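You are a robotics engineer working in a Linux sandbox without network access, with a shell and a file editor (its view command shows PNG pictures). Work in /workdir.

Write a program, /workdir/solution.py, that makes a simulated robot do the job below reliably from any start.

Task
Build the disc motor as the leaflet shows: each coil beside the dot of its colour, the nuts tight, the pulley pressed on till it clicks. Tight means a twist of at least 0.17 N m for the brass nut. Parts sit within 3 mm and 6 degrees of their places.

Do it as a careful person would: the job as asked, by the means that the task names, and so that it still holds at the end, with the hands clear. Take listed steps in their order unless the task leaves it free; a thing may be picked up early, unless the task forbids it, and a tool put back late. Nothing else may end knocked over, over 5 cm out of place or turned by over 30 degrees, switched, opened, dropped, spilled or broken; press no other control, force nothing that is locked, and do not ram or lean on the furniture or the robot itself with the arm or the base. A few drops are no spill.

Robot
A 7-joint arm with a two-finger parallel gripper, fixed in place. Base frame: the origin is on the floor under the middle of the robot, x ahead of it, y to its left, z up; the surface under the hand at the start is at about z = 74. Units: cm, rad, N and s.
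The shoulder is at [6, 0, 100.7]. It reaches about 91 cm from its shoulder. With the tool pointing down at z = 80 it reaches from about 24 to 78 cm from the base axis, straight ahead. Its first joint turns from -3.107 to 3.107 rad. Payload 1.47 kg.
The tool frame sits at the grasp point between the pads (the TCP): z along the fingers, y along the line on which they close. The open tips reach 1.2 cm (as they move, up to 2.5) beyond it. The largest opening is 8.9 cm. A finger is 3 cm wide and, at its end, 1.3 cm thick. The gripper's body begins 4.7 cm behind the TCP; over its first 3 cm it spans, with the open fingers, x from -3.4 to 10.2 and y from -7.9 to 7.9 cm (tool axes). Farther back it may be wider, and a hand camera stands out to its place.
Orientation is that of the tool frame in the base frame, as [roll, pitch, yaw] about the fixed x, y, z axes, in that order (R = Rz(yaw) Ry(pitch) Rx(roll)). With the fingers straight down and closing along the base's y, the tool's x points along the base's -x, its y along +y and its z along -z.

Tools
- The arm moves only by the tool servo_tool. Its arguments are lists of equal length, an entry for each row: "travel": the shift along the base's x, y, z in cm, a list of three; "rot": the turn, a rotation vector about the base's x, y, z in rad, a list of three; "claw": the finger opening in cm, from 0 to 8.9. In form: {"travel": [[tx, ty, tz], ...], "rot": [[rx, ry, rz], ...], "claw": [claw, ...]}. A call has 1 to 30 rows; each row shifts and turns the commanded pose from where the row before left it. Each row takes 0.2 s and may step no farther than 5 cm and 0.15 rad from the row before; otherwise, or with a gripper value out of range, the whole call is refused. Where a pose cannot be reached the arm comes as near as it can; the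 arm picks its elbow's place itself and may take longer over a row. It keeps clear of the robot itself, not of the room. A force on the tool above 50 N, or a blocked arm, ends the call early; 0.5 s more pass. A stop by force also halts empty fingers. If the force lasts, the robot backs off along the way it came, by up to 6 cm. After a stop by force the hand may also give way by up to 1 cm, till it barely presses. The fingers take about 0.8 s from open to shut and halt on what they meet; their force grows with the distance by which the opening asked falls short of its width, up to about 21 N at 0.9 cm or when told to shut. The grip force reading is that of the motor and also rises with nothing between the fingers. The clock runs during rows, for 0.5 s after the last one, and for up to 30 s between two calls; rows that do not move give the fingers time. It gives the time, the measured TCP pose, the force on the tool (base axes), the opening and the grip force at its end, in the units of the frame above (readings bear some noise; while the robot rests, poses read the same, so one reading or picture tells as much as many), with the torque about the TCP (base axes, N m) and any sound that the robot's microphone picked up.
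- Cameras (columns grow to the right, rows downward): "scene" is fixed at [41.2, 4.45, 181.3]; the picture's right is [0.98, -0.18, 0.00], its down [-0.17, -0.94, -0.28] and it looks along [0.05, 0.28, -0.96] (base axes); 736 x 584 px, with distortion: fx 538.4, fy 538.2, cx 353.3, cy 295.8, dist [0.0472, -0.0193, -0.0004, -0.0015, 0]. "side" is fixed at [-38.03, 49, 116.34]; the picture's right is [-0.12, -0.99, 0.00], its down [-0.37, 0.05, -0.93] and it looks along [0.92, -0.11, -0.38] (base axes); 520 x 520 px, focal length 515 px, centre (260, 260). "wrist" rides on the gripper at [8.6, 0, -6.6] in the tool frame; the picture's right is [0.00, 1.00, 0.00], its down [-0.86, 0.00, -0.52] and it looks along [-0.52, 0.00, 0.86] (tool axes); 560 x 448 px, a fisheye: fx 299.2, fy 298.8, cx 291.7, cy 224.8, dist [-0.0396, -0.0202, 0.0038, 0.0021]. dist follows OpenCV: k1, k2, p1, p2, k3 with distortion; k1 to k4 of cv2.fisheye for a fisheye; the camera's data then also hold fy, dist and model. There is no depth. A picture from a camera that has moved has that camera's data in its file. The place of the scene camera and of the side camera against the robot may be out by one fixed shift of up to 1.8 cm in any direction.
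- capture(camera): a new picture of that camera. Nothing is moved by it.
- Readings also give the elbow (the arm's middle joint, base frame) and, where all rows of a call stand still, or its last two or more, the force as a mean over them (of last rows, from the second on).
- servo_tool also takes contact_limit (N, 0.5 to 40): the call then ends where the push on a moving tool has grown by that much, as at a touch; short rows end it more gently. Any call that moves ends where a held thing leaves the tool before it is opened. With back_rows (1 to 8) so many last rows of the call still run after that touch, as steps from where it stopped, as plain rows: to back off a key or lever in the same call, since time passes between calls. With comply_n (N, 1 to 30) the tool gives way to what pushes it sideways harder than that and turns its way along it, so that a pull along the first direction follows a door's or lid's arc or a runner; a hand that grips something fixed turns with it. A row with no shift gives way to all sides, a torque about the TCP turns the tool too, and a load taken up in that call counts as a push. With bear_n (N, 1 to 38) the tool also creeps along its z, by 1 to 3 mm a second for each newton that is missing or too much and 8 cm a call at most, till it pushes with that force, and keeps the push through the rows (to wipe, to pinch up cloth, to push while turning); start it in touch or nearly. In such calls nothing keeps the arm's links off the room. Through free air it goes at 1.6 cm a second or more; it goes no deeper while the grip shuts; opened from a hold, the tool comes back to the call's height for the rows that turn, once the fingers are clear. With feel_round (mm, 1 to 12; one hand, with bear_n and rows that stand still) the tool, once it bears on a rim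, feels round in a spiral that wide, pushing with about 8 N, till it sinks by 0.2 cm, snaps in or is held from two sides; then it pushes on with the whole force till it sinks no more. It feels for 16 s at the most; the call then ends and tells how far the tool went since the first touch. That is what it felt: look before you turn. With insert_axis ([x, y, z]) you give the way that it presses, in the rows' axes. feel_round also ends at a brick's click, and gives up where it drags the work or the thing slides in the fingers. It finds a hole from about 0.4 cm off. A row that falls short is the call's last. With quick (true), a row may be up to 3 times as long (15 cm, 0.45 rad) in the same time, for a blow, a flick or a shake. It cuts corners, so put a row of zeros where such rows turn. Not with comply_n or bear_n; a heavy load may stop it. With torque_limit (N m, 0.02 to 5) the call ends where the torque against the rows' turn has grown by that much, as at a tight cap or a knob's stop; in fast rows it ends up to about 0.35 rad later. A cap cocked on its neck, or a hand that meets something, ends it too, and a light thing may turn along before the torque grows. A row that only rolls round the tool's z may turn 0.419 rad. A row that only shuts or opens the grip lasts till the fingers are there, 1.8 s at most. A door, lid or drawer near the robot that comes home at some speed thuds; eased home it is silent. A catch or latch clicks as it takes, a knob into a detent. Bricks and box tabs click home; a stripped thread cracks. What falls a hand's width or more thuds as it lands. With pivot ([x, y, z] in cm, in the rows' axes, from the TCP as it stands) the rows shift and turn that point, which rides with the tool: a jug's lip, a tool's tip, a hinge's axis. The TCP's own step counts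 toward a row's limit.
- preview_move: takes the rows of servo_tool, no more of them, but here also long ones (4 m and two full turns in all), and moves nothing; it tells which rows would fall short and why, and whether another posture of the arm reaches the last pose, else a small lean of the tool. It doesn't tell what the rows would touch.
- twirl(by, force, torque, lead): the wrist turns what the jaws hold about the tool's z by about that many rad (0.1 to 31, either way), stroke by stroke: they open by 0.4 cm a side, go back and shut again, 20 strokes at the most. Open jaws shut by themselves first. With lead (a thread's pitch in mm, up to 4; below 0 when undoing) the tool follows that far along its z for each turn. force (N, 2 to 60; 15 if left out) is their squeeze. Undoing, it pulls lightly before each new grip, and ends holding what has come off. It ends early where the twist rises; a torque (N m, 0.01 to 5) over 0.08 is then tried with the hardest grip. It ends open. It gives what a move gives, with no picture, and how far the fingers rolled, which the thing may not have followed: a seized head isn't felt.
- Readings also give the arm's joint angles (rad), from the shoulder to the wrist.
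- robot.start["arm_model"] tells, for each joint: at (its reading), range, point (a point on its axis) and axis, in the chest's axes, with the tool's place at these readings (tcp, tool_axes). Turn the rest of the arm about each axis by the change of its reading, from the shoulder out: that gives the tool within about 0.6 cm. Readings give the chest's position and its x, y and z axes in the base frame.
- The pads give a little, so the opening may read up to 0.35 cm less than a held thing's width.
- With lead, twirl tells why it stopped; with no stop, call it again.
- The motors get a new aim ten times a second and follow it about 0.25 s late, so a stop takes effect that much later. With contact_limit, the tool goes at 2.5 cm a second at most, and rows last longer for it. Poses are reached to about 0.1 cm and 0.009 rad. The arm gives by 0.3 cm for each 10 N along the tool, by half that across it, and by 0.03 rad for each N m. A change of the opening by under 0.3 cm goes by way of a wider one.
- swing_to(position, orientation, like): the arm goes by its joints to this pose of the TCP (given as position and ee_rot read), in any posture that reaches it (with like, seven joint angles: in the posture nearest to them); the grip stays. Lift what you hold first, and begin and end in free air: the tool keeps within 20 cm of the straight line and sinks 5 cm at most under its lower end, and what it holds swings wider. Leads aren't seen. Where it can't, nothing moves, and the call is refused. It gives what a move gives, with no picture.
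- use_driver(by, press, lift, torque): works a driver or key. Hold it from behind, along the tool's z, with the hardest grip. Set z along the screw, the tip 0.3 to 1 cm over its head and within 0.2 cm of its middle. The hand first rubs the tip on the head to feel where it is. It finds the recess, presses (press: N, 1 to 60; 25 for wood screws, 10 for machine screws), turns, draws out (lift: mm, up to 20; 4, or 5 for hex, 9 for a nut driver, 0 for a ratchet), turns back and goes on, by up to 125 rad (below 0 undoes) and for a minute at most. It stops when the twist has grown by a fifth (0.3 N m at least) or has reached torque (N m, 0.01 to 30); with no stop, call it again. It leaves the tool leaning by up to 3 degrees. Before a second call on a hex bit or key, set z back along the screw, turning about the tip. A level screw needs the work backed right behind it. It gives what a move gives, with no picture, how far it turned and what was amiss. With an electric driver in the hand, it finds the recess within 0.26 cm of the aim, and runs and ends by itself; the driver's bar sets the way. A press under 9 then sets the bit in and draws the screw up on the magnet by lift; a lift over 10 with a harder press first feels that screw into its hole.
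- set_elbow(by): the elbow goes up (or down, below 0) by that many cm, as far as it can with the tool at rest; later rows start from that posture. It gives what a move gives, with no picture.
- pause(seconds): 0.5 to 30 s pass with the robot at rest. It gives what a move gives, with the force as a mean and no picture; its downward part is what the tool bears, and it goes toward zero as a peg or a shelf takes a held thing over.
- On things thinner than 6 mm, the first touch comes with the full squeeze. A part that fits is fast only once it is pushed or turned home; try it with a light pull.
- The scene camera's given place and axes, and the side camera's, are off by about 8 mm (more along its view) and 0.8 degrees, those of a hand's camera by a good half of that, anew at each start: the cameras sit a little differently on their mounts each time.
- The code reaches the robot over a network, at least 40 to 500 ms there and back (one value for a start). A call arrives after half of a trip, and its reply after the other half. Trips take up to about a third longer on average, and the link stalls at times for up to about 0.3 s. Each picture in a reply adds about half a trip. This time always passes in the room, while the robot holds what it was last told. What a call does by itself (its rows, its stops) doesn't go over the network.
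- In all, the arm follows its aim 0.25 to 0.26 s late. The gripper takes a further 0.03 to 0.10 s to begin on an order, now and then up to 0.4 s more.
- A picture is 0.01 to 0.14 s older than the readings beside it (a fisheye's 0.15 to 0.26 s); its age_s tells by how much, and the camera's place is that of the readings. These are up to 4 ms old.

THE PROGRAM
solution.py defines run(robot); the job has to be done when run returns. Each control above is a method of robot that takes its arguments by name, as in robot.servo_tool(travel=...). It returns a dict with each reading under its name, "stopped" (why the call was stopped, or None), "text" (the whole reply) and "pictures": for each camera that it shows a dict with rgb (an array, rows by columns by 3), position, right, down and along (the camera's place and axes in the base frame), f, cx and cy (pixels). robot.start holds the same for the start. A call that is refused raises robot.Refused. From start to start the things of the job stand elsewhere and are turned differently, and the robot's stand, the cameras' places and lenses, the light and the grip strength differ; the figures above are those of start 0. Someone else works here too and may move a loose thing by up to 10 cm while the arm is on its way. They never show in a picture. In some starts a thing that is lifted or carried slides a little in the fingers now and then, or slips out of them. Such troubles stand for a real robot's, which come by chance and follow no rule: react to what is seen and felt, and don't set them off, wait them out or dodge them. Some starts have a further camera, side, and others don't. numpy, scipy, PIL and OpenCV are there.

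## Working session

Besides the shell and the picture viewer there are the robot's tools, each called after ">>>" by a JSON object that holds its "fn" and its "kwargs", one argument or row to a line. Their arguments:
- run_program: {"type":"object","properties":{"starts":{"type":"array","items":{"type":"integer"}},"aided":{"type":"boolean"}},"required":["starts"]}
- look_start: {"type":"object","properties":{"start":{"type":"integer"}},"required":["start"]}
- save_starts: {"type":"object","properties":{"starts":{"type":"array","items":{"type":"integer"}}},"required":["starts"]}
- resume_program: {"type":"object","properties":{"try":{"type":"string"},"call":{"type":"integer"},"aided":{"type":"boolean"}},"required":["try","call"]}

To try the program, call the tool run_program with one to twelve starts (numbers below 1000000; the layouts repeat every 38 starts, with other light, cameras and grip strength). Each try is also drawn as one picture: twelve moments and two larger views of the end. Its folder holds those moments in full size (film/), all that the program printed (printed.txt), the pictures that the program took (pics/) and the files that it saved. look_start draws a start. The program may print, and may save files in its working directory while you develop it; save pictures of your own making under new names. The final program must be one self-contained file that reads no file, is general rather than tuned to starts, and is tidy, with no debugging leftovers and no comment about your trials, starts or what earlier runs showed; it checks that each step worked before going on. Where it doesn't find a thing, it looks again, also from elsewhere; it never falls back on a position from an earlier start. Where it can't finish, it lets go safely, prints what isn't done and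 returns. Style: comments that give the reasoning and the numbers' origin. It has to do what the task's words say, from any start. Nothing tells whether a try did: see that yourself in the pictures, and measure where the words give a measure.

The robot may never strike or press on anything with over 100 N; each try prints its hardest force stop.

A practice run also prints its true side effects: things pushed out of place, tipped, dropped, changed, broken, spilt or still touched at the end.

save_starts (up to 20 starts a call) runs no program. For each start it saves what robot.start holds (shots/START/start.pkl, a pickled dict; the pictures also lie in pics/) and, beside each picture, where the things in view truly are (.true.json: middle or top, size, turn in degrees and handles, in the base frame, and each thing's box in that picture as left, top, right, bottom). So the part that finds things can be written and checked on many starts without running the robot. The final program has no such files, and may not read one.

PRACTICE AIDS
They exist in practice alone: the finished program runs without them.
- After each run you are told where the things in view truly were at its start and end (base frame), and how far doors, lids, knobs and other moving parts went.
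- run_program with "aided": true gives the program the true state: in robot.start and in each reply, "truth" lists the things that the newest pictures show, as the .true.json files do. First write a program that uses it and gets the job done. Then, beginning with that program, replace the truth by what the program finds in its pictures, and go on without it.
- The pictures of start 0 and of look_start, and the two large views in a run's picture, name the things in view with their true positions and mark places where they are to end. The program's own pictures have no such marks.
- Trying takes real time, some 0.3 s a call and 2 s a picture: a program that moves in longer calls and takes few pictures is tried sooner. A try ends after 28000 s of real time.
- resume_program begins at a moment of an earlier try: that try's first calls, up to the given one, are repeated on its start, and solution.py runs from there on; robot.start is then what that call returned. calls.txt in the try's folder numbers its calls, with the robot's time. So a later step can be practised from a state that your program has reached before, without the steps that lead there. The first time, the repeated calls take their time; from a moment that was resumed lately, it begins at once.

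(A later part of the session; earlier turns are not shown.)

```bash
cd /workdir; sed -n 250,600p src/e_job.py
```

```text
                views.append(self.arm.look())
        return views

    def first_look(self, views):
        """Find the stator, calibrate the camera on it and read its dots."""
        arm = self.arm
        arm.mat = mat_tint(views)
        for view in views:
            view.set_mat(arm.mat)
        stator = find_stator(views, BENCH_HEIGHT)
        if stator is None or settle(stator, best_views(stator, views, 1), (), 1) < 0.2:
            raise Trouble('the stator was not found')
        # Different rolls and tilts tell the camera's offsets apart from the stator's place.
        aims = [aim_with([0, 0, 15], stator.position + DECK * UP, bearing_of(stator.position) + roll, tilt)
                for roll, tilt in ((0, 0.6), (1.0, 0.35), (2.2, 0), (0, 0), (-1.0, 0.35), (-2.2, 0))]
        aims = [within_reach(raised(aim, max(0, stator.position[2] + 17 - aim[2]))) for aim in aims]
        arm.swing(overhead(aims[0]))
        close = arm.look_from(aims)
        mount = calibrate(stator, close + best_views(stator, views, 3))
        log('mount', (np.linalg.inv(MOUNT) @ mount)[:3, 3], stator.position, np.degrees(yaw_of(stator.pose)), [round(scores(stator, [v])[0], 2) for v in close])  #DBG
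        if len(close) < 4 or min(scores(stator, [view])[0] for view in close) < CONVINCING['stator']:
            raise Trouble('the views of the stator disagree')
        for view in views:
            view.set_mount(mount)
        for seat, dot in zip([seat for seat in self.seats if seat.kind == 'coil'], DOTS):
            points = patch(stator, dot, 0.25, DECK)
            seat.colour = max(COLOURS, key=lambda colour: tone_share(colour, close, points).mean())
        if any(sum(seat.colour == colour for seat in self.seats) != 2 for colour in COLOURS):
            raise Trouble('the dots could not be read')
        arm.mount, self.stator = mount, stator

    def follow_stator(self, views):
        """Find the stator again, which may have been pushed by up to 12 cm and turned."""
        if settle(self.stator, best_views(self.stator, views), self.motor()[1:], 0.6) > CONVINCING['stator']:
            return
        showing = best_views(self.stator, views, 3)
        guesses = [Thing('stator', nudged(self.stator.pose, [0, 0, 0, 0, 0, turn]))
                   for turn in np.linspace(-0.9, 0.9, 31)]
        self.stator = max(guesses, key=lambda guess: slide(guess, showing, (), 12, 0.4))
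        if settle(self.stator, best_views(self.stator, views), (), 0.6) < 0.15:
            raise Trouble('the stator was not found')

    def survey(self, attempt):
        """List the parts that are still to be fitted. Every other attempt repeats the opening views,
        which shows what has changed; the rest look from other places."""
        views = self.fan((0, 0.13, 0, -0.13, 0, 0.3, 0, -0.3)[attempt % 8])
        if self.stator is None:
            self.first_look(views)
            self.first_views = views
        else:
            self.follow_stator(views)
            for view, earlier in product(views, self.first_views):
                if np.linalg.norm(view.eye - earlier.eye) < 0.5:
                    view.set_news(earlier)
        centre = polar_aim(self.facing, 45, self.table, 0, 0)[:3]
        for kind in ('leaflet', 'rack'):
            if all(thing.kind != kind for thing in self.fixtures):
                self.fixtures += find(kind, None, views, centre, [self.stator])[:1]
        self.loose = [thing for thing in self.loose if still_there(thing, views, self.things(thing))]
        newcomers = []
        for (kind, colour), number in sorted(self.missing().items(), key=lambda item: list(FACES).index(item[0][0])):
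            found = find(kind, colour, views, centre, self.things() + newcomers)
            newcomers += [thing for thing in found if self.on_bench(thing.position, 20)][:number]
        for t in self.fixtures + self.loose + newcomers: log('  ', t.kind, t.colour or '', t.position, t.score, 'new' * (t in newcomers))  #DBG
        # From afar a fallen part can pass for a standing one, so doubtful ones get a closer look.
        self.loose += newcomers
        for thing in newcomers:
            if self.bench is not None or thing.score < 1.2 * CONVINCING[thing.kind]:
                self.loose.remove(thing)
                self.examine(thing.kind, thing.colour, thing.middle, [thing.pose])
        if self.bench is None:
            self.bench = cv2.convexHull(np.float32([t.position[:2] for t in (self.stator, *self.loose)]))
        for kind, colour in self.missing().elements():
            self.hunt(kind, colour, views, centre)

    def missing(self):
        return (Counter((seat.kind, seat.colour) for seat in self.seats if not seat.done)
                - Counter((thing.kind, thing.colour) for thing in self.loose))

    def on_bench(self, spot, margin):
        if abs(bearing_of(spot)) > 2.15 or range_of(spot) > 95:
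            return False
        return self.bench is None or cv2.pointPolygonTest(self.bench, spot[:2].tolist(), True) > -margin

    def open_seats(self, kind):
        """Poses in which a part of this kind may sit in a seat: home, or not yet pushed or screwed down."""
        return [nudged(self.seated(seat).pose, [0, 0, rise, 0, 0, 0]) for rise in (0, 0.3, 0.6)
                for seat in self.seats if seat.kind == kind and not seat.done]

    def examine(self, kind, colour, centre, guesses=()):
        """Look closely for a part near centre, however it lies, and list it if it is there."""
        def off(spot):
            return np.linalg.norm(spot - centre)

        views, others = self.views_round(centre), self.things()
        # It may have rolled or been moved some way off, but traces count the less the farther off they are.
        spots = peaks(*tone_in_space(kind, colour, views, [*centre[:2], self.table], 11, others), 2, 12) if views else []
        spots = sorted((pair for pair in spots if off(pair[1]) < 10.5), key=lambda pair: (9 + off(pair[1]) ** 2) / pair[0])
        log('recentre', [(round(float(s), 2), (p - centre).round(1)) for s, p in spots[:2]])  #DBG
        spots = [spot for _, spot in spots[:1]]
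        if any(off(spot) > 2 for spot in spots) or len(guesses) > len(spots):
            spots.append(centre)
        for spot in spots:
            close = self.views_round(spot) if off(spot) > 5 else views
            if len(close) > 1:
                thing = locate(kind, colour, spot, close, others, self.table, [*guesses, *self.open_seats(kind)])
                twin = any(np.linalg.norm(thing.middle - other.middle) < 1
                           for other in others if other.kind == kind or other in self.loose)
                log('EXAMINED', kind, thing.score, contrast(thing, close), 'twin' * twin, thing.middle, 'lean', np.degrees(lean_of(thing.pose)))  #DBG
                if not twin and convincing(thing, close, others):
                    self.loose.append(thing)
                    return thing
        self.searched.append(centre)
        return None

    def hunt(self, kind, colour, views, centre):
        """A part that isn't standing on the bench has fallen over, or onto the motor."""
        def promise(pair):
            strength, spot = pair
            tries = sum(np.linalg.norm(spot - searched) < 2.5 for searched in self.searched)
            return strength * 0.25 ** tries / (1 + (np.hypot(*(spot - self.last_seen)[:2]) / 12) ** 2)

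        def on_motor(views):
            return peaks(*tone_in_space(kind, colour, views, self.stator.position, 13, self.things()), 2, 6)

        def found_among(spots):
            log('HUNT', kind, colour, [(round(float(s), 2), round(float(promise((s, p))), 3), p.round(1)) for s, p in sorted(spots, key=promise)[::-1][:5]])  #DBG
            return any(self.examine(kind, colour, max(spots, key=promise)[1]) for _ in spots[:2])

        bench = [pair for pair in spots_on_bench(kind, colour, views, centre, self.things(), 40)
                 if self.on_bench(pair[1], 20)]
        if found_among(bench + on_motor(views)):
            return
        views = self.views_round(self.stator.position + 4 * UP)
        # It may have dropped right into a seat, where little of it shows but its edges.
        for pose in self.open_seats(kind):
            thing = Thing(kind, pose, colour)
            thing.score = fit(thing, views, self.things(), 0.2 * ANY_WAY)
            log('in seat?', kind, thing.position, thing.score, contrast(thing, views))  #DBG
            if convincing(thing, views, self.things()):
                self.loose.append(thing)
                return
        found_among(bench + on_motor(views))

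    def track_stator(self, view, part=None):
        """Follow a small shift of the stator; part is one more thing that hides it. Once the plate
        is on, some views show little of the stator itself, and the plate stands in."""
        guides = [thing for thing in self.motor() if thing.kind in ('stator', 'plate')]
        for search, guide in product((False, True), guides):
            seen = Thing(guide.kind, guide.pose)
            others = [thing for thing in (*self.things(), part) if thing and thing.kind != guide.kind]
            score = settle(seen, [view], others, 1.5) if search else fit(seen, [view], others, LEVEL_AND_YAW)
            log('stator', score, guide.kind, search, seen.position - guide.position, np.degrees(wrap(yaw_of(seen.pose) - yaw_of(guide.pose))))  #DBG
            if score > 0.3:
                self.stator.pose = seen.pose @ np.linalg.inv(guide.pose) @ self.stator.pose
                return True
        return False

    def check_stator(self, view):
        if not self.track_stator(view, self.held):
            raise Trouble('the stator is not where it was')

    # ------------------------------------------------------------ picking up and setting down

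    def plan_grasp(self, thing, rolls=ROLLS):
        def merit(plan):
            alike = [0.6, 0.6, 0.6, 0.5, 0.1]
            return plan.merit - 2 * sum((np.abs(plan.aim - aim) < alike).all() for aim in self.fumbled)

        points = self.obstacles(thing)
        points = points[np.hypot(*(points - thing.middle).T[:2]) < 35]
        plans = upright_plans(thing, points, rolls, (0, 0.2, 0.35, 0.5, 0.65, 0.8)) if thing.upright else []
        plan = max(plans, key=merit, default=None)
        if not thing.upright or (plan and plan.room < 0.1):
            plans = list(awkward_plans(thing, points, self.table))
            if thing.kind in TWO_ENDED and lean_of(thing.pose) > 0.8:
                # Either end may become the foot; the hand's side of the part then decides.
                plans += awkward_plans(thing.flipped(), points, self.table)
            other = max(plans, key=merit, default=None)
            if plan is None or (other and other.room > plan.room + 0.1):
                plan = other
        log('plan', thing.kind, plan and [np.round(x, 2) for x in plan[:5]])  #DBG
        return plan

    def pick(self, thing, plan):
        """Grip the thing and measure how it sits in the hand."""
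        arm = self.arm
        log('PICK', thing.kind, thing.colour, thing.position)  #DBG
        if plan is None:
            raise Trouble(f'the {thing.kind} is out of reach')
        rise = thing.skin[:, 2].max() - lowest(plan.aim, finger_boxes(plan.width))
        arm.claw = max(plan.opening, min(arm.claw, plan.opening + 1))
        self.travel(within_reach(raised(plan.aim, rise + 1.8)))
        arm.grip(plan.opening)
        # The thing may have been moved while the arm was on its way, so the last look is from close by.
        seen, views, others = Thing(thing.kind, thing.pose), [arm.look()], self.things(thing)
        score = settle(seen, views, others, 0.8)
        log('hover', thing.kind, score, scores(thing, views, others)[0], seen.position - thing.position)  #DBG
        if score < CONVINCING[thing.kind] * (1 if thing.upright else 0.6):
            self.loose.remove(thing)
            raise Trouble(f'the {thing.kind} is not where it was')
        aim = plan.aim
        # A fallen part was measured from four sides, which one view outweighs only by a clear gain.
        if thing.upright or score > scores(thing, views, others)[0] + 0.12:
            aim, thing.pose = aim + [*seen.position - thing.position, 0, 0], seen.pose
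        self.loose.remove(thing)
        self.fumbled.append(aim)
        if arm.move(raised(aim, rise + 0.8), aim, step=0.45, contact_limit=5) and arm.aim[2] > aim[2] + 0.25:
            raise Trouble(f'the fingers met something on the way down to the {thing.kind}')
        arm.grip(0)
        if abs(arm.gap - plan.width) > 0.35:
            arm.grip(plan.opening)
            raise Trouble(f'the fingers missed the {thing.kind}')
        self.fumbled.pop()
        view = arm.look()
        # The fingers have pushed it into their middle.
        closing = view.hand[:3, 1]
        thing.pose = make_pose(closing * (closing @ (view.hand[:3, 3] - thing.middle))) @ thing.pose
        before = thing.position.copy()  #DBG
        if thing.upright:
            score = settle(thing, [view], self.things(), 0.3)
        self.held, self.grasp, self.width = thing, np.linalg.inv(view.hand) @ thing.pose, arm.gap
        log('gripped', score, thing.position - before, 'in hand', self.grasp[:3, 3])  #DBG
        if not thing.upright:
            self.check_held(view)
        if thing.kind in TWO_ENDED and way_to_rest(thing.kind, -self.grasp[:3, 2])[0] < self.rest[0]:
            self.grasp = Thing(thing.kind, self.grasp).flipped().pose

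    @property
    def rest(self):
        return way_to_rest(self.held.kind, self.grasp[:3, 2])

    def check_grip(self):
        if self.held and self.arm.gap < self.width - 0.6:
            kind, self.held = self.held.kind, None
            raise Trouble(f'the {kind} slipped out of the fingers')

    def check_held(self, view):
        """Measure how the part sits now: it can slide along the pads and pitch between them."""
        self.check_grip()
        thing, (across, closing, along) = self.held, view.hand[:3, :3].T
        thing.pose, others = view.hand @ self.grasp, self.things()
        known = scores(thing, [view], others)[0]
        steps = lattice(np.linspace(-0.8, 0.8, 17), np.linspace(-0.8, 0.8, 17))
        shifts, pads = steps @ [across, along], apply(view.hand, [0, 0, finger_tip(self.width) - 0.5])
        tries = [(0, Thing(thing.kind, thing.pose))]
        for pitch in np.linspace(-0.3, 0.3, 13):
            guess = Thing(thing.kind, make_pose(pads, pitch * closing) @ make_pose(-pads) @ thing.pose)
            result = scores(guess, [view], others, shifts, coarse=True) - 0.05 * np.hypot(*steps.T)
            guess.pose[:3, 3] += shifts[result.argmax()]
            tries.append((result.max() - 0.1 * abs(pitch), guess))
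        freedoms = [[*0.1 * across, 0, 0, 0], [*0.1 * along, 0, 0, 0], [*0.03 * closing, 0, 0, 0],
                    [0, 0, 0, *0.05 * closing], [0, 0, 0, *0.05 * (thing.kind == 'plate') * UP]]
        guesses = [tries[0][1], max(tries, key=lambda pair: pair[0])[1]]
        near, far = (fit(guess, [view], others, freedoms) for guess in guesses)
        best = guesses[int(far > near + 0.05)]
        grasp = np.linalg.inv(view.hand) @ best.pose; log('held', thing.kind, known, near, far, grasp[:3, 3] - self.grasp[:3, 3], np.degrees(Rotation.from_matrix(grasp[:3, :3] @ self.grasp[:3, :3].T).as_rotvec()))  #DBG
        # One view tells distance less well than the bench did, so only a clear gain counts.
        if scores(best, [view], others)[0] > known + 0.12:
            thing.pose, self.grasp = best.pose, np.linalg.inv(view.hand) @ best.pose

    def aim_for(self, position, yaw):
        """The aim at which the held part rests on a surface at position, upright if it can."""
        held, tilt = Thing(self.held.kind, self.grasp), self.rest[1]
        height = -((held.skin - held.middle) @ hand_pose([0, 0, 0, 0, tilt])[2, :3]).min()
        return aim_with(held.middle, position + height * UP, yaw, tilt)

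    def release(self, spare):
        """Open a little, and rise until the tips are above the part."""
        arm, thing = self.arm, self.held
        thing.pose, self.held = arm.hand @ self.grasp, None
        arm.grip(self.width + spare)
        rise = thing.skin[:, 2].max() + 2.0 - lowest(arm.aim, finger_boxes(arm.gap))
        arm.move(raised(arm.aim, rise), step=1.0)

    def plan_drop(self, position, yaws):
        """Of these yaws, the one that leaves the most room when the fingers open, and that room."""
        arm, points, boxes = self.arm, self.obstacles(), finger_boxes(self.width + 0.7) + BODY
        plans = []
        for yaw in yaws:
            aim = self.aim_for(position, yaw)
            if reachable(aim) and reachable(raised(aim, 8)):
                room = clearance(aim, boxes, points)
                turn = abs(yaw - bearing_of(position) - arm.aim[3] + bearing_of(arm.aim))
                plans.append((min(room, 1.0) - 0.03 * turn, yaw, room))
        log('plan_drop', np.array(max(plans, default=[0])))  #DBG
        return max(plans)[1:] if plans else (yaws[len(yaws) // 2], -1)

    def free_spot(self, keep_off):
        """A place nearby, in easy reach, with room to put the held part down and grip it anew."""
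        (lean, tilt), boxes = self.rest, finger_boxes(5) + BODY
        points = np.vstack([self.obstacles(), *keep_off])
        spots = [polar_aim(self.facing + bearing, distance, self.table, 0, 0)[:3]
                 for bearing, distance in lattice(np.arange(-1.3, 1.1, 0.04), range(40, 65, 2))]
        spots = np.array([spot for spot in spots if self.on_bench(spot, 1)])
        rooms = cKDTree(points[:, :2]).query(spots[:, :2])[0] - self.held.shape.radius

        def merit(spot, room):
            # A part that has to lie first needs room for the steep grasp that rights it.
            aims = [np.array([*spot + 2.5 * UP, bearing_of(spot), t]) for t in (tilt, *STEEPEST * bool(lean))]
            hand = min(clearance(aim, boxes, points) if reachable(aim) and reachable(raised(aim, 8)) else -3
                       for aim in aims)
            return min(room, 6) + 3 * min(room, hand, 1.2) - 0.1 * np.linalg.norm(spot - self.arm.aim[:3])

        return max(zip(spots, rooms), key=lambda pair: merit(*pair))[0]

    def set_down(self, keep_off=()):
        """Put the held part on the bench. If it has to lie, it is pointed at the shoulder, which
        suits the steep grasp that rights it."""
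        arm, thing, spot = self.arm, self.held, self.free_spot(keep_off)
        log('SET DOWN', thing.kind, spot, self.rest)  #DBG
        by_its_ends, (lean, tilt) = abs(self.grasp[1, 2]) > 0.7, self.rest
        rolls = [-TAU / 4, TAU / 4] if by_its_ends else [0] if lean or abs(tilt) > 0.3 else ROLLS
        yaw, _ = self.plan_drop(spot, bearing_of(spot) + np.array(rolls))
        self.travel(self.aim_for(spot + 1.5 * UP, yaw))
        self.check_held(arm.look())
        arm.move(self.aim_for(spot + 0.7 * UP, yaw), self.aim_for(spot - 0.5 * UP, yaw), step=0.2, contact_limit=3)
        self.check_grip()
        self.release(1.0)
        if lean_of(thing.pose) < 0.1:
            thing.pose = make_pose([*thing.position[:2], self.table], yaw_of(thing.pose) * UP)
            self.loose.append(thing)
            return thing
        arm.move(within_reach(raised(arm.aim, 4)))
        thing = self.examine(thing.kind, thing.colour, thing.middle, [thing.pose])
        if thing is None:
            raise Trouble('the part did not stay where it was put')
        return thing

    def hook_nearer(self, plate):
        """Draw in a plate whose boss is out of reach, with the shut tips in its nearest window."""
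        arm, tip = self.arm, [-1.5, 0, finger_tip(0)]
        yaw, tilt = bearing_of(plate.position), 0.85

        def at_window(rise):
            window = min(apply(plate.pose, [(*p, 0) for p in WINDOWS]), key=range_of)
            return aim_with(tip, window + rise * UP, yaw, tilt)

        arm.claw = 0
        self.travel(within_reach(at_window(2.5)))
        if settle(plate, [arm.look()], self.things(), 0.8) < CONVINCING['plate']:
            raise Trouble('the plate is not where it was')
        arm.move(at_window(1.0), at_window(-0.2), step=0.2, contact_limit=3)
        pull = range_of(plate.position) - 80
        arm.move(polar_aim(bearing_of(arm.aim), range_of(arm.aim) - pull, *arm.aim[2:]), step=0.5)
        arm.move(raised(arm.aim, 5))
        plate.pose = make_pose(-(pull - 0.8) * heading(yaw)) @ plate.pose
        view = arm.look()
        spin(plate, [view], self.things(), np.linspace(-0.5, 0.5, 11))
        if settle(plate, [view], self.things(), 2) < CONVINCING['plate']:
            raise Trouble('the plate did not follow the fingers')
```

```bash
cd /workdir; sed -n 600,880p src/e_job.py; cat src/f_test.py
```

```text
            raise Trouble('the plate did not follow the fingers')

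    # ------------------------------------------------------------ the stator

    def farthest_stud(self, shift=0):
        return max(range_of(stud + shift) for stud in apply(self.stator.pose, [(*p, 0) for p in STUDS]))

    def bring_stator_within_reach(self):
        """Nuts need the hand upright over each stud. If one is too far, slide the stator nearer."""
        for _ in range(3):
            if self.farthest_stud() < 69.5:  # the upright hand reaches 70 cm where sleeves enter
                return
            start = self.stator.position.copy()
            shifts = [next((d * way for d in np.arange(1, 20, 0.5) if self.farthest_stud(d * way) < 68), 20 * way)
                      for way in map(heading, bearing_of(start) + np.pi + np.linspace(-0.8, 0.8, 9))]

            def room(shift, thing):
                track = np.linspace(start, start + shift, 9)[1:, :2]
                return cKDTree(thing.skin[:, :2]).query(track)[0].min() - self.stator.shape.radius

            def bother(shift):
                crowding = [max(2 - room(shift, t), 0) * (1 if t in self.loose else 3) for t in self.things(self.stator)]
                return sum(crowding) + 0.3 * np.linalg.norm(shift)

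            shift = min(shifts, key=bother)
            log('PULL', shift, [(t.kind, round(room(shift, t), 1)) for t in self.things(self.stator) if room(shift, t) < 4])  #DBG
            for thing in [thing for thing in self.loose if room(shift, thing) < 1.0]:
                self.pick(thing, self.plan_grasp(thing))
                self.set_down([self.stator.skin + shift])
            self.pull_stator(shift)

    def pull_stator(self, shift):
        """Pulled by its leading pole, the stator follows without turning much."""
        def pole_aim():
            pole = max(apply(self.stator.pose, [(*p, 2.6) for p in POLES]), key=lambda p: p @ shift)
            across = np.arctan2(*(pole - self.stator.position)[1::-1]) + TAU / 4
            yaw = bearing_of(pole) + wrap(across - bearing_of(pole), np.pi)
            return aim_with([0, 0, finger_tip(1.4)], pole, yaw, 0)

        arm = self.arm
        arm.claw = 2.8
        self.travel(raised(pole_aim(), 4))
        self.check_stator(arm.look())
        if arm.move(raised(pole_aim(), 2.5), pole_aim(), step=0.45, contact_limit=5):
            raise Trouble('the fingers met something on the way down to the pole')
        arm.grip(0)
        start = arm.hand[:3, 3] * [1, 1, 0]
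        arm.move(arm.aim + [*shift, 0, 0], step=0.6)
        end = arm.hand[:3, 3] * [1, 1, 0]
        arm.grip(2.8)
        arm.move(raised(arm.aim, 9))
        view = arm.look()
        # The pole has come along with the hand; the stator may have swung round it.
        guesses = [Thing('stator', make_pose(end, turn * UP) @ make_pose(-start) @ self.stator.pose)
                   for turn in np.linspace(-0.8, 0.8, 55)]
        self.stator = max(guesses, key=lambda guess: slide(guess, [view], (), 0.6, 0.2))
        self.check_stator(view)

    # ------------------------------------------------------------ fitting parts

    def yaws_for(self, seat):
        bearing = bearing_of(self.seat_position(seat, 0))
        if seat.kind == 'nut':  # wound up, ready for the first stroke
            return np.array([bearing + STROKE / 2])
        if seat.kind == 'plate':  # one of the three ways in which its holes meet the studs
            twist = yaw_of(hand_pose(self.arm.aim) @ self.grasp) - self.arm.aim[3]
            rolls = wrap(yaw_of(self.stator.pose) - twist + np.arange(3) * TAU / 3 - bearing)
            return bearing + rolls[np.abs(rolls) < ROLL_LIMIT - 0.1]
        return bearing + ROLLS

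    def take(self, thing, seat):
        """Get the part into the hand in a grasp that suits its seat, by way of the bench if need be."""
        for _ in range(6):
            plan = self.plan_grasp(thing)
            if plan is None and thing.kind == 'plate' and thing.upright:
                self.hook_nearer(thing)
                plan = self.plan_grasp(thing)
            self.pick(thing, plan)
            if plan.plain:
                return
            # Tall parts leave room for a tilted hand at their seats, and stand poorly on the bench.
            if seat.kind in ('shaft', 'sleeve') and self.rest[0] == 0:
                if self.plan_drop(self.seat_position(seat, seat.height), self.yaws_for(seat))[1] > 0.3:
                    return
            thing = self.set_down()
        raise Trouble(f'the {seat.name} could not be set upright')

    def above_seat(self, height):
        """How far the held part's foot stands above this height on the stator."""
        self.check_grip()
        return (self.arm.hand @ self.grasp)[2, 3] - self.table - height

    def insert(self, seat):
        """Lower the held part into its seat. If it lands on a rim, feel round for the hole."""
        arm, height = self.arm, THREAD if seat.kind == 'nut' else seat.height
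        # The fingers land on the plate's boss 0.3 cm before the upper bearing is home.
        home = 0.55 if seat.name == 'upper bearing' else 0.25
        # A part's height in the hand may be misjudged by 0.4 cm, but a rim would hold it higher still.
        past_the_rim = np.clip((seat.entry - height) / 2, home, 0.55)
        # Parts slide home with less than 8 N; the pulley's catch takes about 10 N.
        force, beyond = {'nut': (4, 0.45), 'pulley': (14, 0.9)}.get(seat.kind, (8, 0.45))
        yaw, _ = self.plan_drop(self.seat_position(seat, height), self.yaws_for(seat))

        def at(level):
            return self.aim_for(self.seat_position(seat, level), yaw)

        self.travel(at(seat.entry + 1.2))
        for _ in range(2):
            # Part and stator are measured in the same picture, so the camera's errors cancel.
            view = arm.look()
            self.check_held(view)
            self.check_stator(view)
            yaw = min(self.yaws_for(seat), key=lambda y: abs(y - yaw)) if seat.kind == 'plate' else yaw
            arm.move(at(seat.entry + 0.3), at(height - beyond), step=0.3, contact_limit=force)
            log('lowered', self.above_seat(height))  #DBG
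            if self.above_seat(height) > home and 'snap' not in arm.sounds:
                arm.rows([arm.aim] * 2, bear_n=10, feel_round=4, insert_axis=[0, 0, -1])
                arm.catch_up(yaw)
                log('felt', self.above_seat(height))  #DBG
            if self.above_seat(height) < past_the_rim or 'snap' in arm.sounds:
                return
            if arm.move(raised(arm.aim, -self.above_seat(seat.entry + 1.2)), step=0.45, contact_limit=8):
                self.release(0.7)  # it is stuck, and more pull would lift the stator
                break
        raise Trouble(f'the {seat.name} did not go home')

    def screw_on(self):
        """Spin the nut down in long strokes of the wrist, then let twirl tighten it."""
        arm, start = self.arm, self.arm.aim.copy()
        # 0.24 N m leaves a margin over the 0.17 asked for. A weak grip slips on the nut before that.
        torques = [0.24, 0.21, 0.19]
        for stroke in range(14):  # the 6 mm of thread take 7 strokes
            if stroke:
                arm.grip(self.width + 0.9)
                arm.roll_to(start[3])
                arm.grip(0)
                if abs(arm.gap - self.width) > 0.3:
                    break
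            if arm.roll_to(start[3] - STROKE, PITCH * STROKE / TAU, torque_limit=0.1):
                reply = arm.note(arm.robot.twirl(by=1.5, lead=10 * PITCH, torque=torques[0]))
                arm.catch_up()
                log('twirl', torques[0], reply['stopped'])  #DBG
                if 'torque asked' in (reply['stopped'] or ''):
                    return
                torques = torques[1:] or torques
        raise Trouble('the nut did not get tight')

    def press(self, seat, gap, force):
        """Push the seated part home with the finger tips; tells how far it then stands proud."""
        arm, top = self.arm, seat.height + SHAPES[seat.kind].height

        def at(level):
            return aim_with([0, 0, finger_tip(gap)], self.seat_position(seat, level), arm.aim[3], 0)

        arm.claw = max(arm.claw, 2.5)
        self.travel(at(seat.entry + 2.5))
        arm.grip(gap)
        arm.move(at(top + 0.8), at(top - 0.3 - 0.03 * force), step=0.2, contact_limit=force)
        proud = arm.hand[2, 3] - finger_tip(gap) - self.table - top
        log('pressed', proud)  #DBG
        arm.move(at(seat.entry + 2.5), step=1.0)
        arm.grip(4.5)
        return proud

    def sits_in(self, thing, seat):
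        """Whether a part that slipped or was let go is in this seat already, a nut on its thread."""
        offset = thing.position - self.seat_position(seat, seat.height)
        slack = {'nut': THREAD - seat.height, 'pulley': 0.5}.get(seat.kind, 0)
        return lean_of(thing.pose) < 0.1 and np.hypot(*offset[:2]) < 0.3 and offset[2] < slack + 0.2

    def verify(self, seat):
        """The part's edges must show where the leaflet has it."""
        view = self.arm.look()
        self.track_stator(view, self.seated(seat))
        seen = self.seated(seat); log('VERIFY', seat.name, settle(seen, [view], self.things(), 0.4), seen.position - self.seated(seat).position)  #DBG
        if not still_there(self.seated(seat), [view], self.things()):
            raise Trouble(f'the {seat.name} does not show in its place')

    def parts_for(self, seat):
        parts = [thing for thing in self.loose if (thing.kind, thing.colour) == (seat.kind, seat.colour)]
        if not parts:
            raise Trouble(f'no {seat.kind} was found')
        return parts

    def fit_part(self, seat):
        log('SEAT', seat.name, seat.colour)  #DBG
        self.step = self.seats.index(seat)  #DBG
        # What lies on or by the motor goes first, as it may be in the way of the others.
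        thing = min(self.parts_for(seat), key=lambda thing: np.linalg.norm(thing.position - self.stator.position))
        if not self.sits_in(thing, seat):
            self.take(thing, seat)
            self.insert(seat)
        elif seat.kind == 'nut':
            thing.pose = make_pose(thing.position)
            self.pick(thing, self.plan_grasp(thing, [STROKE / 2]))
        else:
            self.loose.remove(thing)
            self.travel(np.array([*self.seat_position(seat, 14), bearing_of(thing.position), 0]))
        if seat.kind == 'nut':
            try:
                self.screw_on()
            finally:  # whatever happens, the nut stays on its thread
                self.release(1.3)
        elif self.held:
            self.release(0.7)
        # 1.7 cm leaves the shaft free between the fingers.
        if seat.name == 'upper bearing' and self.press(seat, 1.7, 5) > 0.25:
            raise Trouble('the upper bearing stands proud')
        if seat.kind == 'pulley' and 'snap' not in self.arm.sounds:
            self.press(seat, 0, 20)
            if 'snap' not in self.arm.sounds:
                raise Trouble('the pulley did not click')
        self.verify(seat)
        seat.done, self.arm.sounds, self.searched, self.fumbled = True, '', [], []

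    def let_go(self):
        """Put down what the hand still holds after trouble."""
        if self.held and self.arm.gap < self.width - 0.6:
            self.held = None
        if self.held:
            self.set_down()

    def check_shaft(self):
        """Only its bearing holds the shaft up, so a falling rotor can knock both out of their seats."""
        bearing, shaft = (next(seat for seat in self.seats if seat.kind == kind) for kind in ('bearing', 'shaft'))
        others = [thing for thing in self.things() if thing.kind != 'shaft']
        if not still_there(self.seated(shaft), self.views_round(self.stator.position + 4 * UP), others):
            bearing.done = shaft.done = False
            for rotor in [thing for thing in self.loose if thing.kind == 'rotor' and apart(thing, self.stator) < -3]:
                self.pick(rotor, self.plan_grasp(rotor))
                self.set_down()
            raise Trouble('the shaft has been knocked over')

    def build(self):
        """Work through the leaflet. After trouble, put down what is held and look everything over."""
        surveyed, attempts, troubles = False, 0, Counter()
        while (seat := next((seat for seat in self.seats if not seat.done), None)) and troubles[seat] < TRIES:
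            if self.seats.index(seat) > DROPS.get('last', 99): return  #DBG
            try:
                if not surveyed:
                    self.let_go()
                    attempts += 1
                    self.survey(attempts - 1)
                    if seat.kind == 'rotor':
                        self.check_shaft()
                    self.parts_for(seat)
                    surveyed, attempts = True, 0
                if not any(seat.done for seat in self.seats):
                    self.bring_stator_within_reach()
                self.fit_part(seat)
            except (Trouble, self.arm.robot.Refused) as trouble:
                print(f'{seat.name}: {str(trouble)[:70]}')
                log('TROUBLE', trouble, 'at', self.arm.reply['clock'])  #DBG
                troubles[seat] += 1
                troubles[seat] += ('was found' in str(trouble)) * 2 * bool(DROPS) - ('TEST' in str(trouble))  #DBG
                if surveyed:
                    self.last_seen, surveyed = self.arm.hand[:3, 3], False


DROPS = {}  #DBG
def run(robot):
    global LOG, DUMP; LOG = open('log.txt', 'w'); DUMP = open('looks.pkl', 'wb'); t0 = time.time()  #DBG
    job = Job(robot)
    job.step = -1; test_setup(job)  #DBG
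    job.build()
    for step in (job.let_go, job.withdraw):
        try:
            step()
        except (Trouble, robot.Refused) as trouble:
            print(f'At the end: {trouble}')
    job.arm.look(); log('real', time.time() - t0)  #DBG
    left = [seat.name for seat in job.seats if not seat.done]
    print('Not done: ' + ', '.join(left) if left else 'The motor is built.')
def test_setup(job):  #DBG
    for key, drops in {(17.0, 12.7, 182.1): {7: [0.6, 1, 0.8], 'last': 7}, (58.8, -0.8, 171.9): {7: [0.9, 0.7, 0.5], 'last': 7}, (31.7, 0.0, 178.0): {7: [0.75, 0.4], 'last': 7}, (41.6, -1.2, 181.2): {7: [0.85], 8: [0.8], 'last': 8}, (11.1, 35.0, 174.0): {7: [0.95], 9: [0.8, 0.5], 'last': 9}, (51.3, -14.4, 172.0): {0: [0.85, 0.7], 8: [0.7], 'last': 8}, (31.6, 11.1, 179.4): {10: [0.9], 11: [0.6], 12: [0.8], 'last': 12}, (45.5, 2.0, 178.9): {12: [0.9], 13: [0.85, 0.7], 'last': 14}, (50.6, 15.7, 181.5): {8: [0.85], 9: [0.85], 'last': 9}, (38.1, 19.7, 179.3): {0: [0.9], 4: [0.9], 7: [0.5], 'last': 7}}.items():  #DBG
        if np.abs(np.array(job.arm.robot.start['pictures']['scene']['position']) - key).max() < 0.11: DROPS.update(drops)  #DBG
    log('DROPS', DROPS)  #DBG
```

```bash
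cd /workdir; cat dev/t28.py dev/t29.py dev/shaftcases.py dev/t26.py dev/data.py dev/cases.py dev/t7.py dev/ed.py dev/mktest.py; ls runs keep; df -h /workdir; free -m
```

```text
from shaftcases import *
P=pickle.load(open('/workdir/dev/shaftposes.pkl','rb'))
def rods(views,centre,span,table,count,dstep=7.5,lat=0.25):
    found=[]
    along=np.linspace(-2.4,2.4,9)
    axis=np.arange(-span,span,lat)
    for slope in np.radians(np.arange(0,40,dstep)):
        for way in np.radians(np.arange(0,360 if slope else 180,dstep)):
            d=np.cos(slope)*heading(way)+np.sin(slope)*UP;side=heading(way+TAU/4)
            grid=lattice(axis,np.arange(-span,span,1.5),np.arange(0.6+1.5*np.sin(slope),7,0.35))
            mids=grid@[side,heading(way),UP]+[*centre[:2],table]
            mids=mids[np.hypot(*(mids-centre).T[:2])<span].astype(np.float32)
            merit=0
            for v in views:
                off=np.cross(d,v.eye-mids);off*=0.58/np.linalg.norm(off,axis=1,keepdims=True)
                a,b=(v.project(mids+s*2.4*d) for s in(-1,1));w=v.project(mids+off)-v.project(mids)
                t=(b-a)/(np.linalg.norm(b-a,axis=1,keepdims=True)+1e-6)
                c2,s2=t[:,1]**2-t[:,0]**2,-2*t[:,0]*t[:,1]
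                line=(a[:,None]+(b-a)[:,None]*np.linspace(0,1,9)[:,None]).astype(np.float32)
                r=[]
                for s in(-1,1):
                    px=line+s*w[:,None].astype(np.float32);h=np.concatenate([sample(v.hz,px[k:k+30000]) for k in range(0,len(px),30000)]).mean(1);r.append(h[:,0]*c2+h[:,1]*s2)
                merit=merit+np.minimum(*r)+0.5*np.maximum(*r)
            found.append((merit.max(),mids[merit.argmax()],d))
    return sorted(found,key=lambda f:-f[0])[:count]
for i in map(int,sys.argv[1:]):
    V,th,m=load(i)
    for v in V: v.hz=v.haze*v.free[...,None]
    t0=time.time();F=rods(V,th[0].position+4*UP,10,th[0].position[2],8);T=Thing('shaft',P[i])
    print(i,round(time.time()-t0),[(round(float(s),2),round(float(np.hypot(*T.local(p)[:2])),1),round(float(T.local(p)[2]),1),int(np.degrees(np.arccos(min(1,abs(d@P[i][:3,2])))))) for s,p,d in F])
from data import *
def level(kind,views,stator,others):
    axis=np.arange(-11,11,0.25);found=[]
    for z in np.arange(0,10,0.3):
        thing=Thing(kind,make_pose(stator.position+z*UP));shifts=lattice(axis,axis,[0]);shifts=shifts[(unclaimed(thing.middle+shifts,others,0)>0)]
        m=evidence(thing,views,(),shifts,coarse=True);found.append((m.max(),thing.middle+shifts[m.argmax()]))
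    return sorted(found,key=lambda f:-f[0])
for run,ns,kind in eval(sys.argv[1]):
    D=looks(run);V=[vw(D[n]) for n in ns];th=V[0].things;t0=time.time();F=level(kind,V,th[0],th)
    print(run,round(time.time()-t0),[(int(s),p.round(1)) for s,p in F[:5]])
from data import *
CASES=[('022_start27',[137,138,139,140],[49.6,27.3,78.3]),('022_start1',[115,116,117,118],[31.7,21.0,78.3]),('022_start2',[114,115,116,117],[48.1,21.7,78.1]),('022_start4',[120,121,122,123],[50.0,33.4,76.8])]
def load(i):
    run,ns,m=CASES[i];D=looks(run);V=[vw(D[n]) for n in ns];return V,V[0].things,np.array(m)
"""dev/t26.py run case...: examine again, verbose"""
from cases import *
import data
run=sys.argv[1];L=looks(run);C=cases(run);ims=[]
for i in map(int,sys.argv[2:]):
    kind,c,ls=C[i];V=[vw(L[n]) for n in ls];th=V[0].things;col=None
    if kind=='coil': col=max(COLOURS,key=lambda k:tone_share(k,V,c+lattice(*[np.linspace(-1.5,1.5,7)]*3)).mean())
    job=Job.__new__(Job);job.views_round=lambda c:V;job.things=lambda:th;job.stator=th[0];job.searched=[];job.seats=leaflet_steps();[setattr(s,'done',True) for s in job.seats[:[t.kind in('rack','leaflet') for t in th].index(True)-1]];job.loose=[t for t in th[1:] if t.kind not in ('rack','leaflet')]
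    print(i,kind,c,ls);t=job.examine(kind,col,c)
    for v in V:
        im=draw(v,[t] if t else [],S=1,mask=False);tr=traces(kind,col,v,th);im[...,2]=np.maximum(im[...,2]*(1-.5*tr),255*tr);ims.append(im[30:330,110:450])
mont(ims,4,'/workdir/v/a.png')
import sys,glob,pickle,json,time
sys.path.insert(0,'/workdir/dev')
for f in sorted(glob.glob('/workdir/src/*.py')): exec(compile(open(f).read(),f,'exec'))
from mont import mont
from lay import truth
np.set_printoptions(precision=3,suppress=True,linewidth=200)
KIND={'stator plate':'stator','ball bearing':'bearing','motor shaft':'shaft','rotor disc':'rotor','spacer sleeve':'sleeve','bearing plate':'plate','brass nut':'nut'}
def kind(n): return 'coil' if 'coil' in n else 'pulley' if 'pulley' in n else KIND.get(n,n)
def load9(s,run='009'):
    D=pickle.load(open(f'/workdir/runs/{run}_start{s}/shots.pkl','rb'));F=sorted(glob.glob(f'/workdir/runs/{run}_start{s}/pics/*_wrist.png'))[1:]
    b=[]
    for d in D:
        p=d['pic'];Rt=np.array([p['right'],p['down'],p['along']]).T@MOUNT[:3,:3].T;d['t2']=np.array(p['position'])-Rt@MOUNT[:3,3];b.append(d['t2']-d['tcp'])
    b=np.mean(b,0);V=[]
    for d,f in zip(D,F):
        p=dict(d['pic'],rgb=cv2.imread(f)[:,:,::-1]);v=View(p,d['t2']-b,d['gap'],MOUNT);v.tag=d['tag'];v.raw=p['rgb'];V.append(v)
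    return V
def true_things(s):
    return [Thing(kind(t['name']),make_pose([*t['centre'][:2],t['foot_top_z'][0]],[0,0,np.radians(t['yaw'])]),t['name'].split()[0]) for t in truth(s) if kind(t['name']) in SHAPES]
def draw(v,things,others=(),box=None,S=2,gain=1,mask=True):
    im=np.clip(v.raw[:,:,::-1]*float(gain),0,255).astype('u1');im=cv2.resize(im,None,fx=S,fy=S,interpolation=cv2.INTER_CUBIC)
    if mask:
        cs,_=cv2.findContours(cv2.resize(v.free.astype('u1'),None,fx=S,fy=S,interpolation=0),cv2.RETR_LIST,cv2.CHAIN_APPROX_SIMPLE);cv2.drawContours(im,cs,-1,(255,0,255),1)
    for t in things:
        P,N=v.edges(t,others)
        for u in (v.project(apply(t.pose,P))+.5)*S-.5: cv2.circle(im,(int(u[0]*16),int(u[1]*16)),12,(0,255,0),-1,cv2.LINE_AA,4)
    if box is not None:
        c=v.project(apply(things[0].pose,[0,0,things[0].shape.height/2]))*S
        im=cv2.getRectSubPix(im,(int(box*S),int(box*S)),(float(round(c[0])),float(round(c[1]))))
    return im
def calibrated(s):
    V=load9(s);m,p=pickle.load(open('/workdir/dev/cal9.pkl','rb'))[s]
    for v in V: v.set_mount(m)
    T=true_things(s)
    for t in T:
        if t.kind=='stator': t.pose=p
        else: t.pose[2,3]+=p[2,3]-74
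        if t.kind=='plate':
            vs=[v for v in V if v.tag=='bearing plate'];p0=t.pose.copy();best=[]
            for a in (0,60):
                t.pose=nudged(p0,np.array([0,0,0,0,0,np.radians(a)]));best.append((slide(t,vs,(),3,.2),a,t.pose))
            t.pose=max(best,key=lambda b:b[0])[2];fit(t,vs,(),LEVEL_AND_YAW)
    return V,T
def closest(V,t,n=1): return sorted([v for v in V if sample(v.free,v.project(t.position[None]+[0,0,1]))[0]>.9],key=lambda v:np.linalg.norm(v.eye-t.position)*(1+np.linalg.norm(v.project(t.position)-[290,224])/400))[:n]
def looks(run):
    """list of look records of a debug run, with .view built lazily"""
    D=[];f=open(f'/workdir/runs/{run}/looks.pkl','rb')
    while True:
        try: D.append(pickle.load(f))
        except Exception: break
    F=sorted(glob.glob(f'/workdir/runs/{run}/pics/*_wrist.png') or glob.glob(f'/workdir/keep/{run}/*_wrist.png'),key=lambda p:int(p.split('/')[-1].split('_')[0]))[1:]
    for d,fn in zip(D,F): d['file']=fn
    return [None]+D
def vw(d,mount=None,mat=None):
    rgb=cv2.imread(d['file'])[:,:,::-1];v=View(dict(d['pic'],rgb=rgb),d['tcp'],d['gap'],d['mount'] if mount is None else mount);v.raw=rgb
    mat=d['mat'] if mat is None else mat
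    if mat is not None: v.set_mat(mat)
    v.things=[Thing(k,p,c) for k,p,c in d['things']]
    v.held=d['held'] and Thing(d['held'][0],v.hand@d['held'][1],d['held'][2])
    return v
def crop(v,p,box=60,S=4):
    c=v.project(np.asarray(p,float))*S
    return cv2.getRectSubPix(cv2.resize(v.raw[:,:,::-1].copy(),None,fx=S,fy=S,interpolation=cv2.INTER_CUBIC),(box*S,box*S),(float(round(c[0])),float(round(c[1]))))
from data import *
import re
def cases(run):
    """(kind, centre, look numbers) of every locate call"""
    out=[];last=[]
    for l in open(f'/workdir/runs/{run}/log.txt'):
        if l.startswith('look '): last.append(int(l.split()[1]))
        if l.startswith('locate '):
            out.append((l.split()[1],np.array(re.search(r'\[([^\]]*)\]',l).group(1).split(),float),last[-4:]))
    return out
from cases import *
import data
out=[]
data.log=lambda *a: out.append(a)
ims=[]
for run in sys.argv[1:]:
    L=looks(run);C=cases(run);seen=[]
    for i,(kind,c,ls) in enumerate(C):
        if any(k==kind and np.linalg.norm(c-d)<1 for k,d in seen): continue
        seen.append((kind,c))
        V=[vw(L[n]) for n in ls];th=V[0].things
        col=None
        if kind=='coil': col=max(COLOURS,key=lambda k:tone_share(k,V,c+lattice(*[np.linspace(-1.5,1.5,7)]*3)).mean())
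        job=Job.__new__(Job);job.views_round=lambda c:V;job.things=lambda:th;job.stator=th[0];job.searched=[];job.seats=leaflet_steps();[setattr(s,'done',True) for s in job.seats[:[t.kind in('rack','leaflet') for t in th].index(True)-1]];job.loose=[t for t in th[1:] if t.kind not in ('rack','leaflet')];out.clear()
        t0=time.time();t=job.examine(kind,col,c);e=out[-1]
        if len(out)>1 and (t or e[2]+e[3]>.6): print(run[-2:],i,kind,'OK' if t else '--',f'{time.time()-t0:.0f}s str={out[0][1]:.2f} s={e[2]:.2f} c={e[3]:.2f}',e[4],(e[5]-c).round(1),int(e[7]),flush=True)
        if t: im=draw(V[2],[t],box=110,S=1.2,mask=False);cv2.putText(im,f'{run[-2:]} {i} {kind}',(2,12),0,.45,(0,255,255));ims.append(im)
mont(ims,10,f'/workdir/v/{sys.argv[1]}.png')
def sub(p,a,b,n=1):
    s=open(p).read();assert s.count(a)>=1,(p,a[:60]);open(p,'w').write(s.replace(a,b) if n==0 else s.replace(a,b,n))
def between(p,a,b,new):
    s=open(p).read();i=s.index(a);j=s.index(b,i);open(p,'w').write(s[:i]+new+s[j:])
H='/workdir/src/a_head.py';S='/workdir/src/b_shapes.py';C='/workdir/src/c_vision.py';V='/workdir/src/c_vision2.py';A='/workdir/src/d_arm.py';J='/workdir/src/e_job.py'
"""dev/mktest.py "{start: {step: [shares]}}" writes src/f_test.py with the drops to inject at these starts"""
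import sys,pickle
plan=eval(sys.argv[1]) if len(sys.argv)>1 else {}
keys={tuple(pickle.load(open(f'/workdir/shots/{s}/start.pkl','rb'))['pictures']['scene']['position']):d for s,d in plan.items()}
keys={tuple(round(float(x),1) for x in k):d for k,d in keys.items()}
open('/workdir/src/f_test.py','w').write(f"""def test_setup(job):  #DBG
    for key, drops in {keys!r}.items():  #DBG
        if np.abs(np.array(job.arm.robot.start['pictures']['scene']['position']) - key).max() < 0.11: DROPS.update(drops)  #DBG
    log('DROPS', DROPS)  #DBG
""")
keep:
019_start24
019_start30
019_start31
020_start24
020_start30
020_start31
021_start10
021_start15
021_start17
021_start26
021_start27
021_start3
021_start6
021_start7
021_start8
022_start1
022_start11
022_start12
022_start17
022_start18
022_start2
022_start27
022_start4
022_start5
022_start9

runs:
003_start0
004_start0
005_start0
006_start0
007_start0
008_start0
009_start1
009_start14
009_start22
009_start25
009_start34
009_start4
010_start25
010_start34
011_start0
011_start18
011_start25
012_start0
013_start10
013_start11
013_start12
013_start2
013_start25
013_start3
013_start33
013_start5
013_start6
013_start7
013_start8
013_start9
014_start12
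014_start2
014_start5
014_start9
015_start10
015_start3
015_start5
015_start8
016_start1
016_start13
016_start15
016_start16
016_start17
016_start19
016_start20
016_start21
016_start25
016_start34
017_start15
017_start16
017_start17
017_start20
017_start23
017_start24
017_start26
017_start27
017_start28
017_start29
018_start24
019_start24
019_start30
019_start31
020_start24
020_start30
020_start31
021_start10
021_start15
021_start17
021_start26
021_start27
021_start3
021_start6
021_start7
021_start8
022_start1
022_start11
022_start12
022_start17
022_start18
022_start2
022_start27
022_start4
022_start5
022_start9
Filesystem      Size  Used Avail Use% Mounted on
/dev/vda        252G  4.7G   77G   6% /
               total        used        free      shared  buff/cache   available
Mem:            3987         346        3439          13         434        3640
Swap:              0           0           0
```

```bash
cd /workdir/dev; python3 t29.py "[('022_start11',[222,223,224,225],'bearing'),('021_start27',[39,40,41,42],'bearing'),('021_start6',[96,97,98,99],'rotor')]"; for r in 021 022; do for d in ../runs/${r}_*; do echo $(basename $d) $(grep -c '^locate' $d/log.txt) $(grep '^locate' $d/log.txt | awk '{print $2}' | sort | uniq -c | tr '\n' ' '); done; done
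```

```text
022_start11 28 [(165, array([45.5, 32.5, 82.1])), (146, array([45.5, 32.5, 81.8])), (117, array([45.5, 32.2, 82.4])), (112, array([45.5, 32.5, 81.5])), (75, array([45.5, 32.2, 82.7]))]
021_start27 28 [(156, array([55.5, 29.6, 76.1])), (151, array([55.5, 29.6, 76.4])), (131, array([55.5, 29.4, 76.7])), (116, array([55.2, 29.4, 77. ])), (93, array([55.2, 29.4, 77.3]))]
021_start6 43 [(204, array([54.5, 25.8, 79.3])), (189, array([54.5, 25.8, 79.6])), (154, array([54.5, 25.8, 79. ])), (126, array([54.5, 25.8, 79.9])), (107, array([54.5, 25.8, 78.7]))]
021_start10 6 4 nut 1 pulley 1 rotor
021_start15 6 2 bearing 3 nut 1 pulley
021_start17 55 55 shaft
021_start26 4 4 coil
021_start27 34 32 bearing 2 coil
021_start3 2 1 bearing 1 coil
021_start6 5 5 rotor
021_start7 3 1 bearing 1 rotor 1 sleeve
021_start8 5 5 coil
022_start1 12 12 shaft
022_start11 24 21 bearing 3 plate
022_start12 0
022_start17 1 1 shaft
022_start18 5 3 bearing 1 coil 1 shaft
022_start2 11 11 shaft
022_start27 12 1 bearing 11 shaft
022_start4 14 14 shaft
022_start5 10 9 bearing 1 rotor
022_start9 7 2 coil 1 plate 4 sleeve
```

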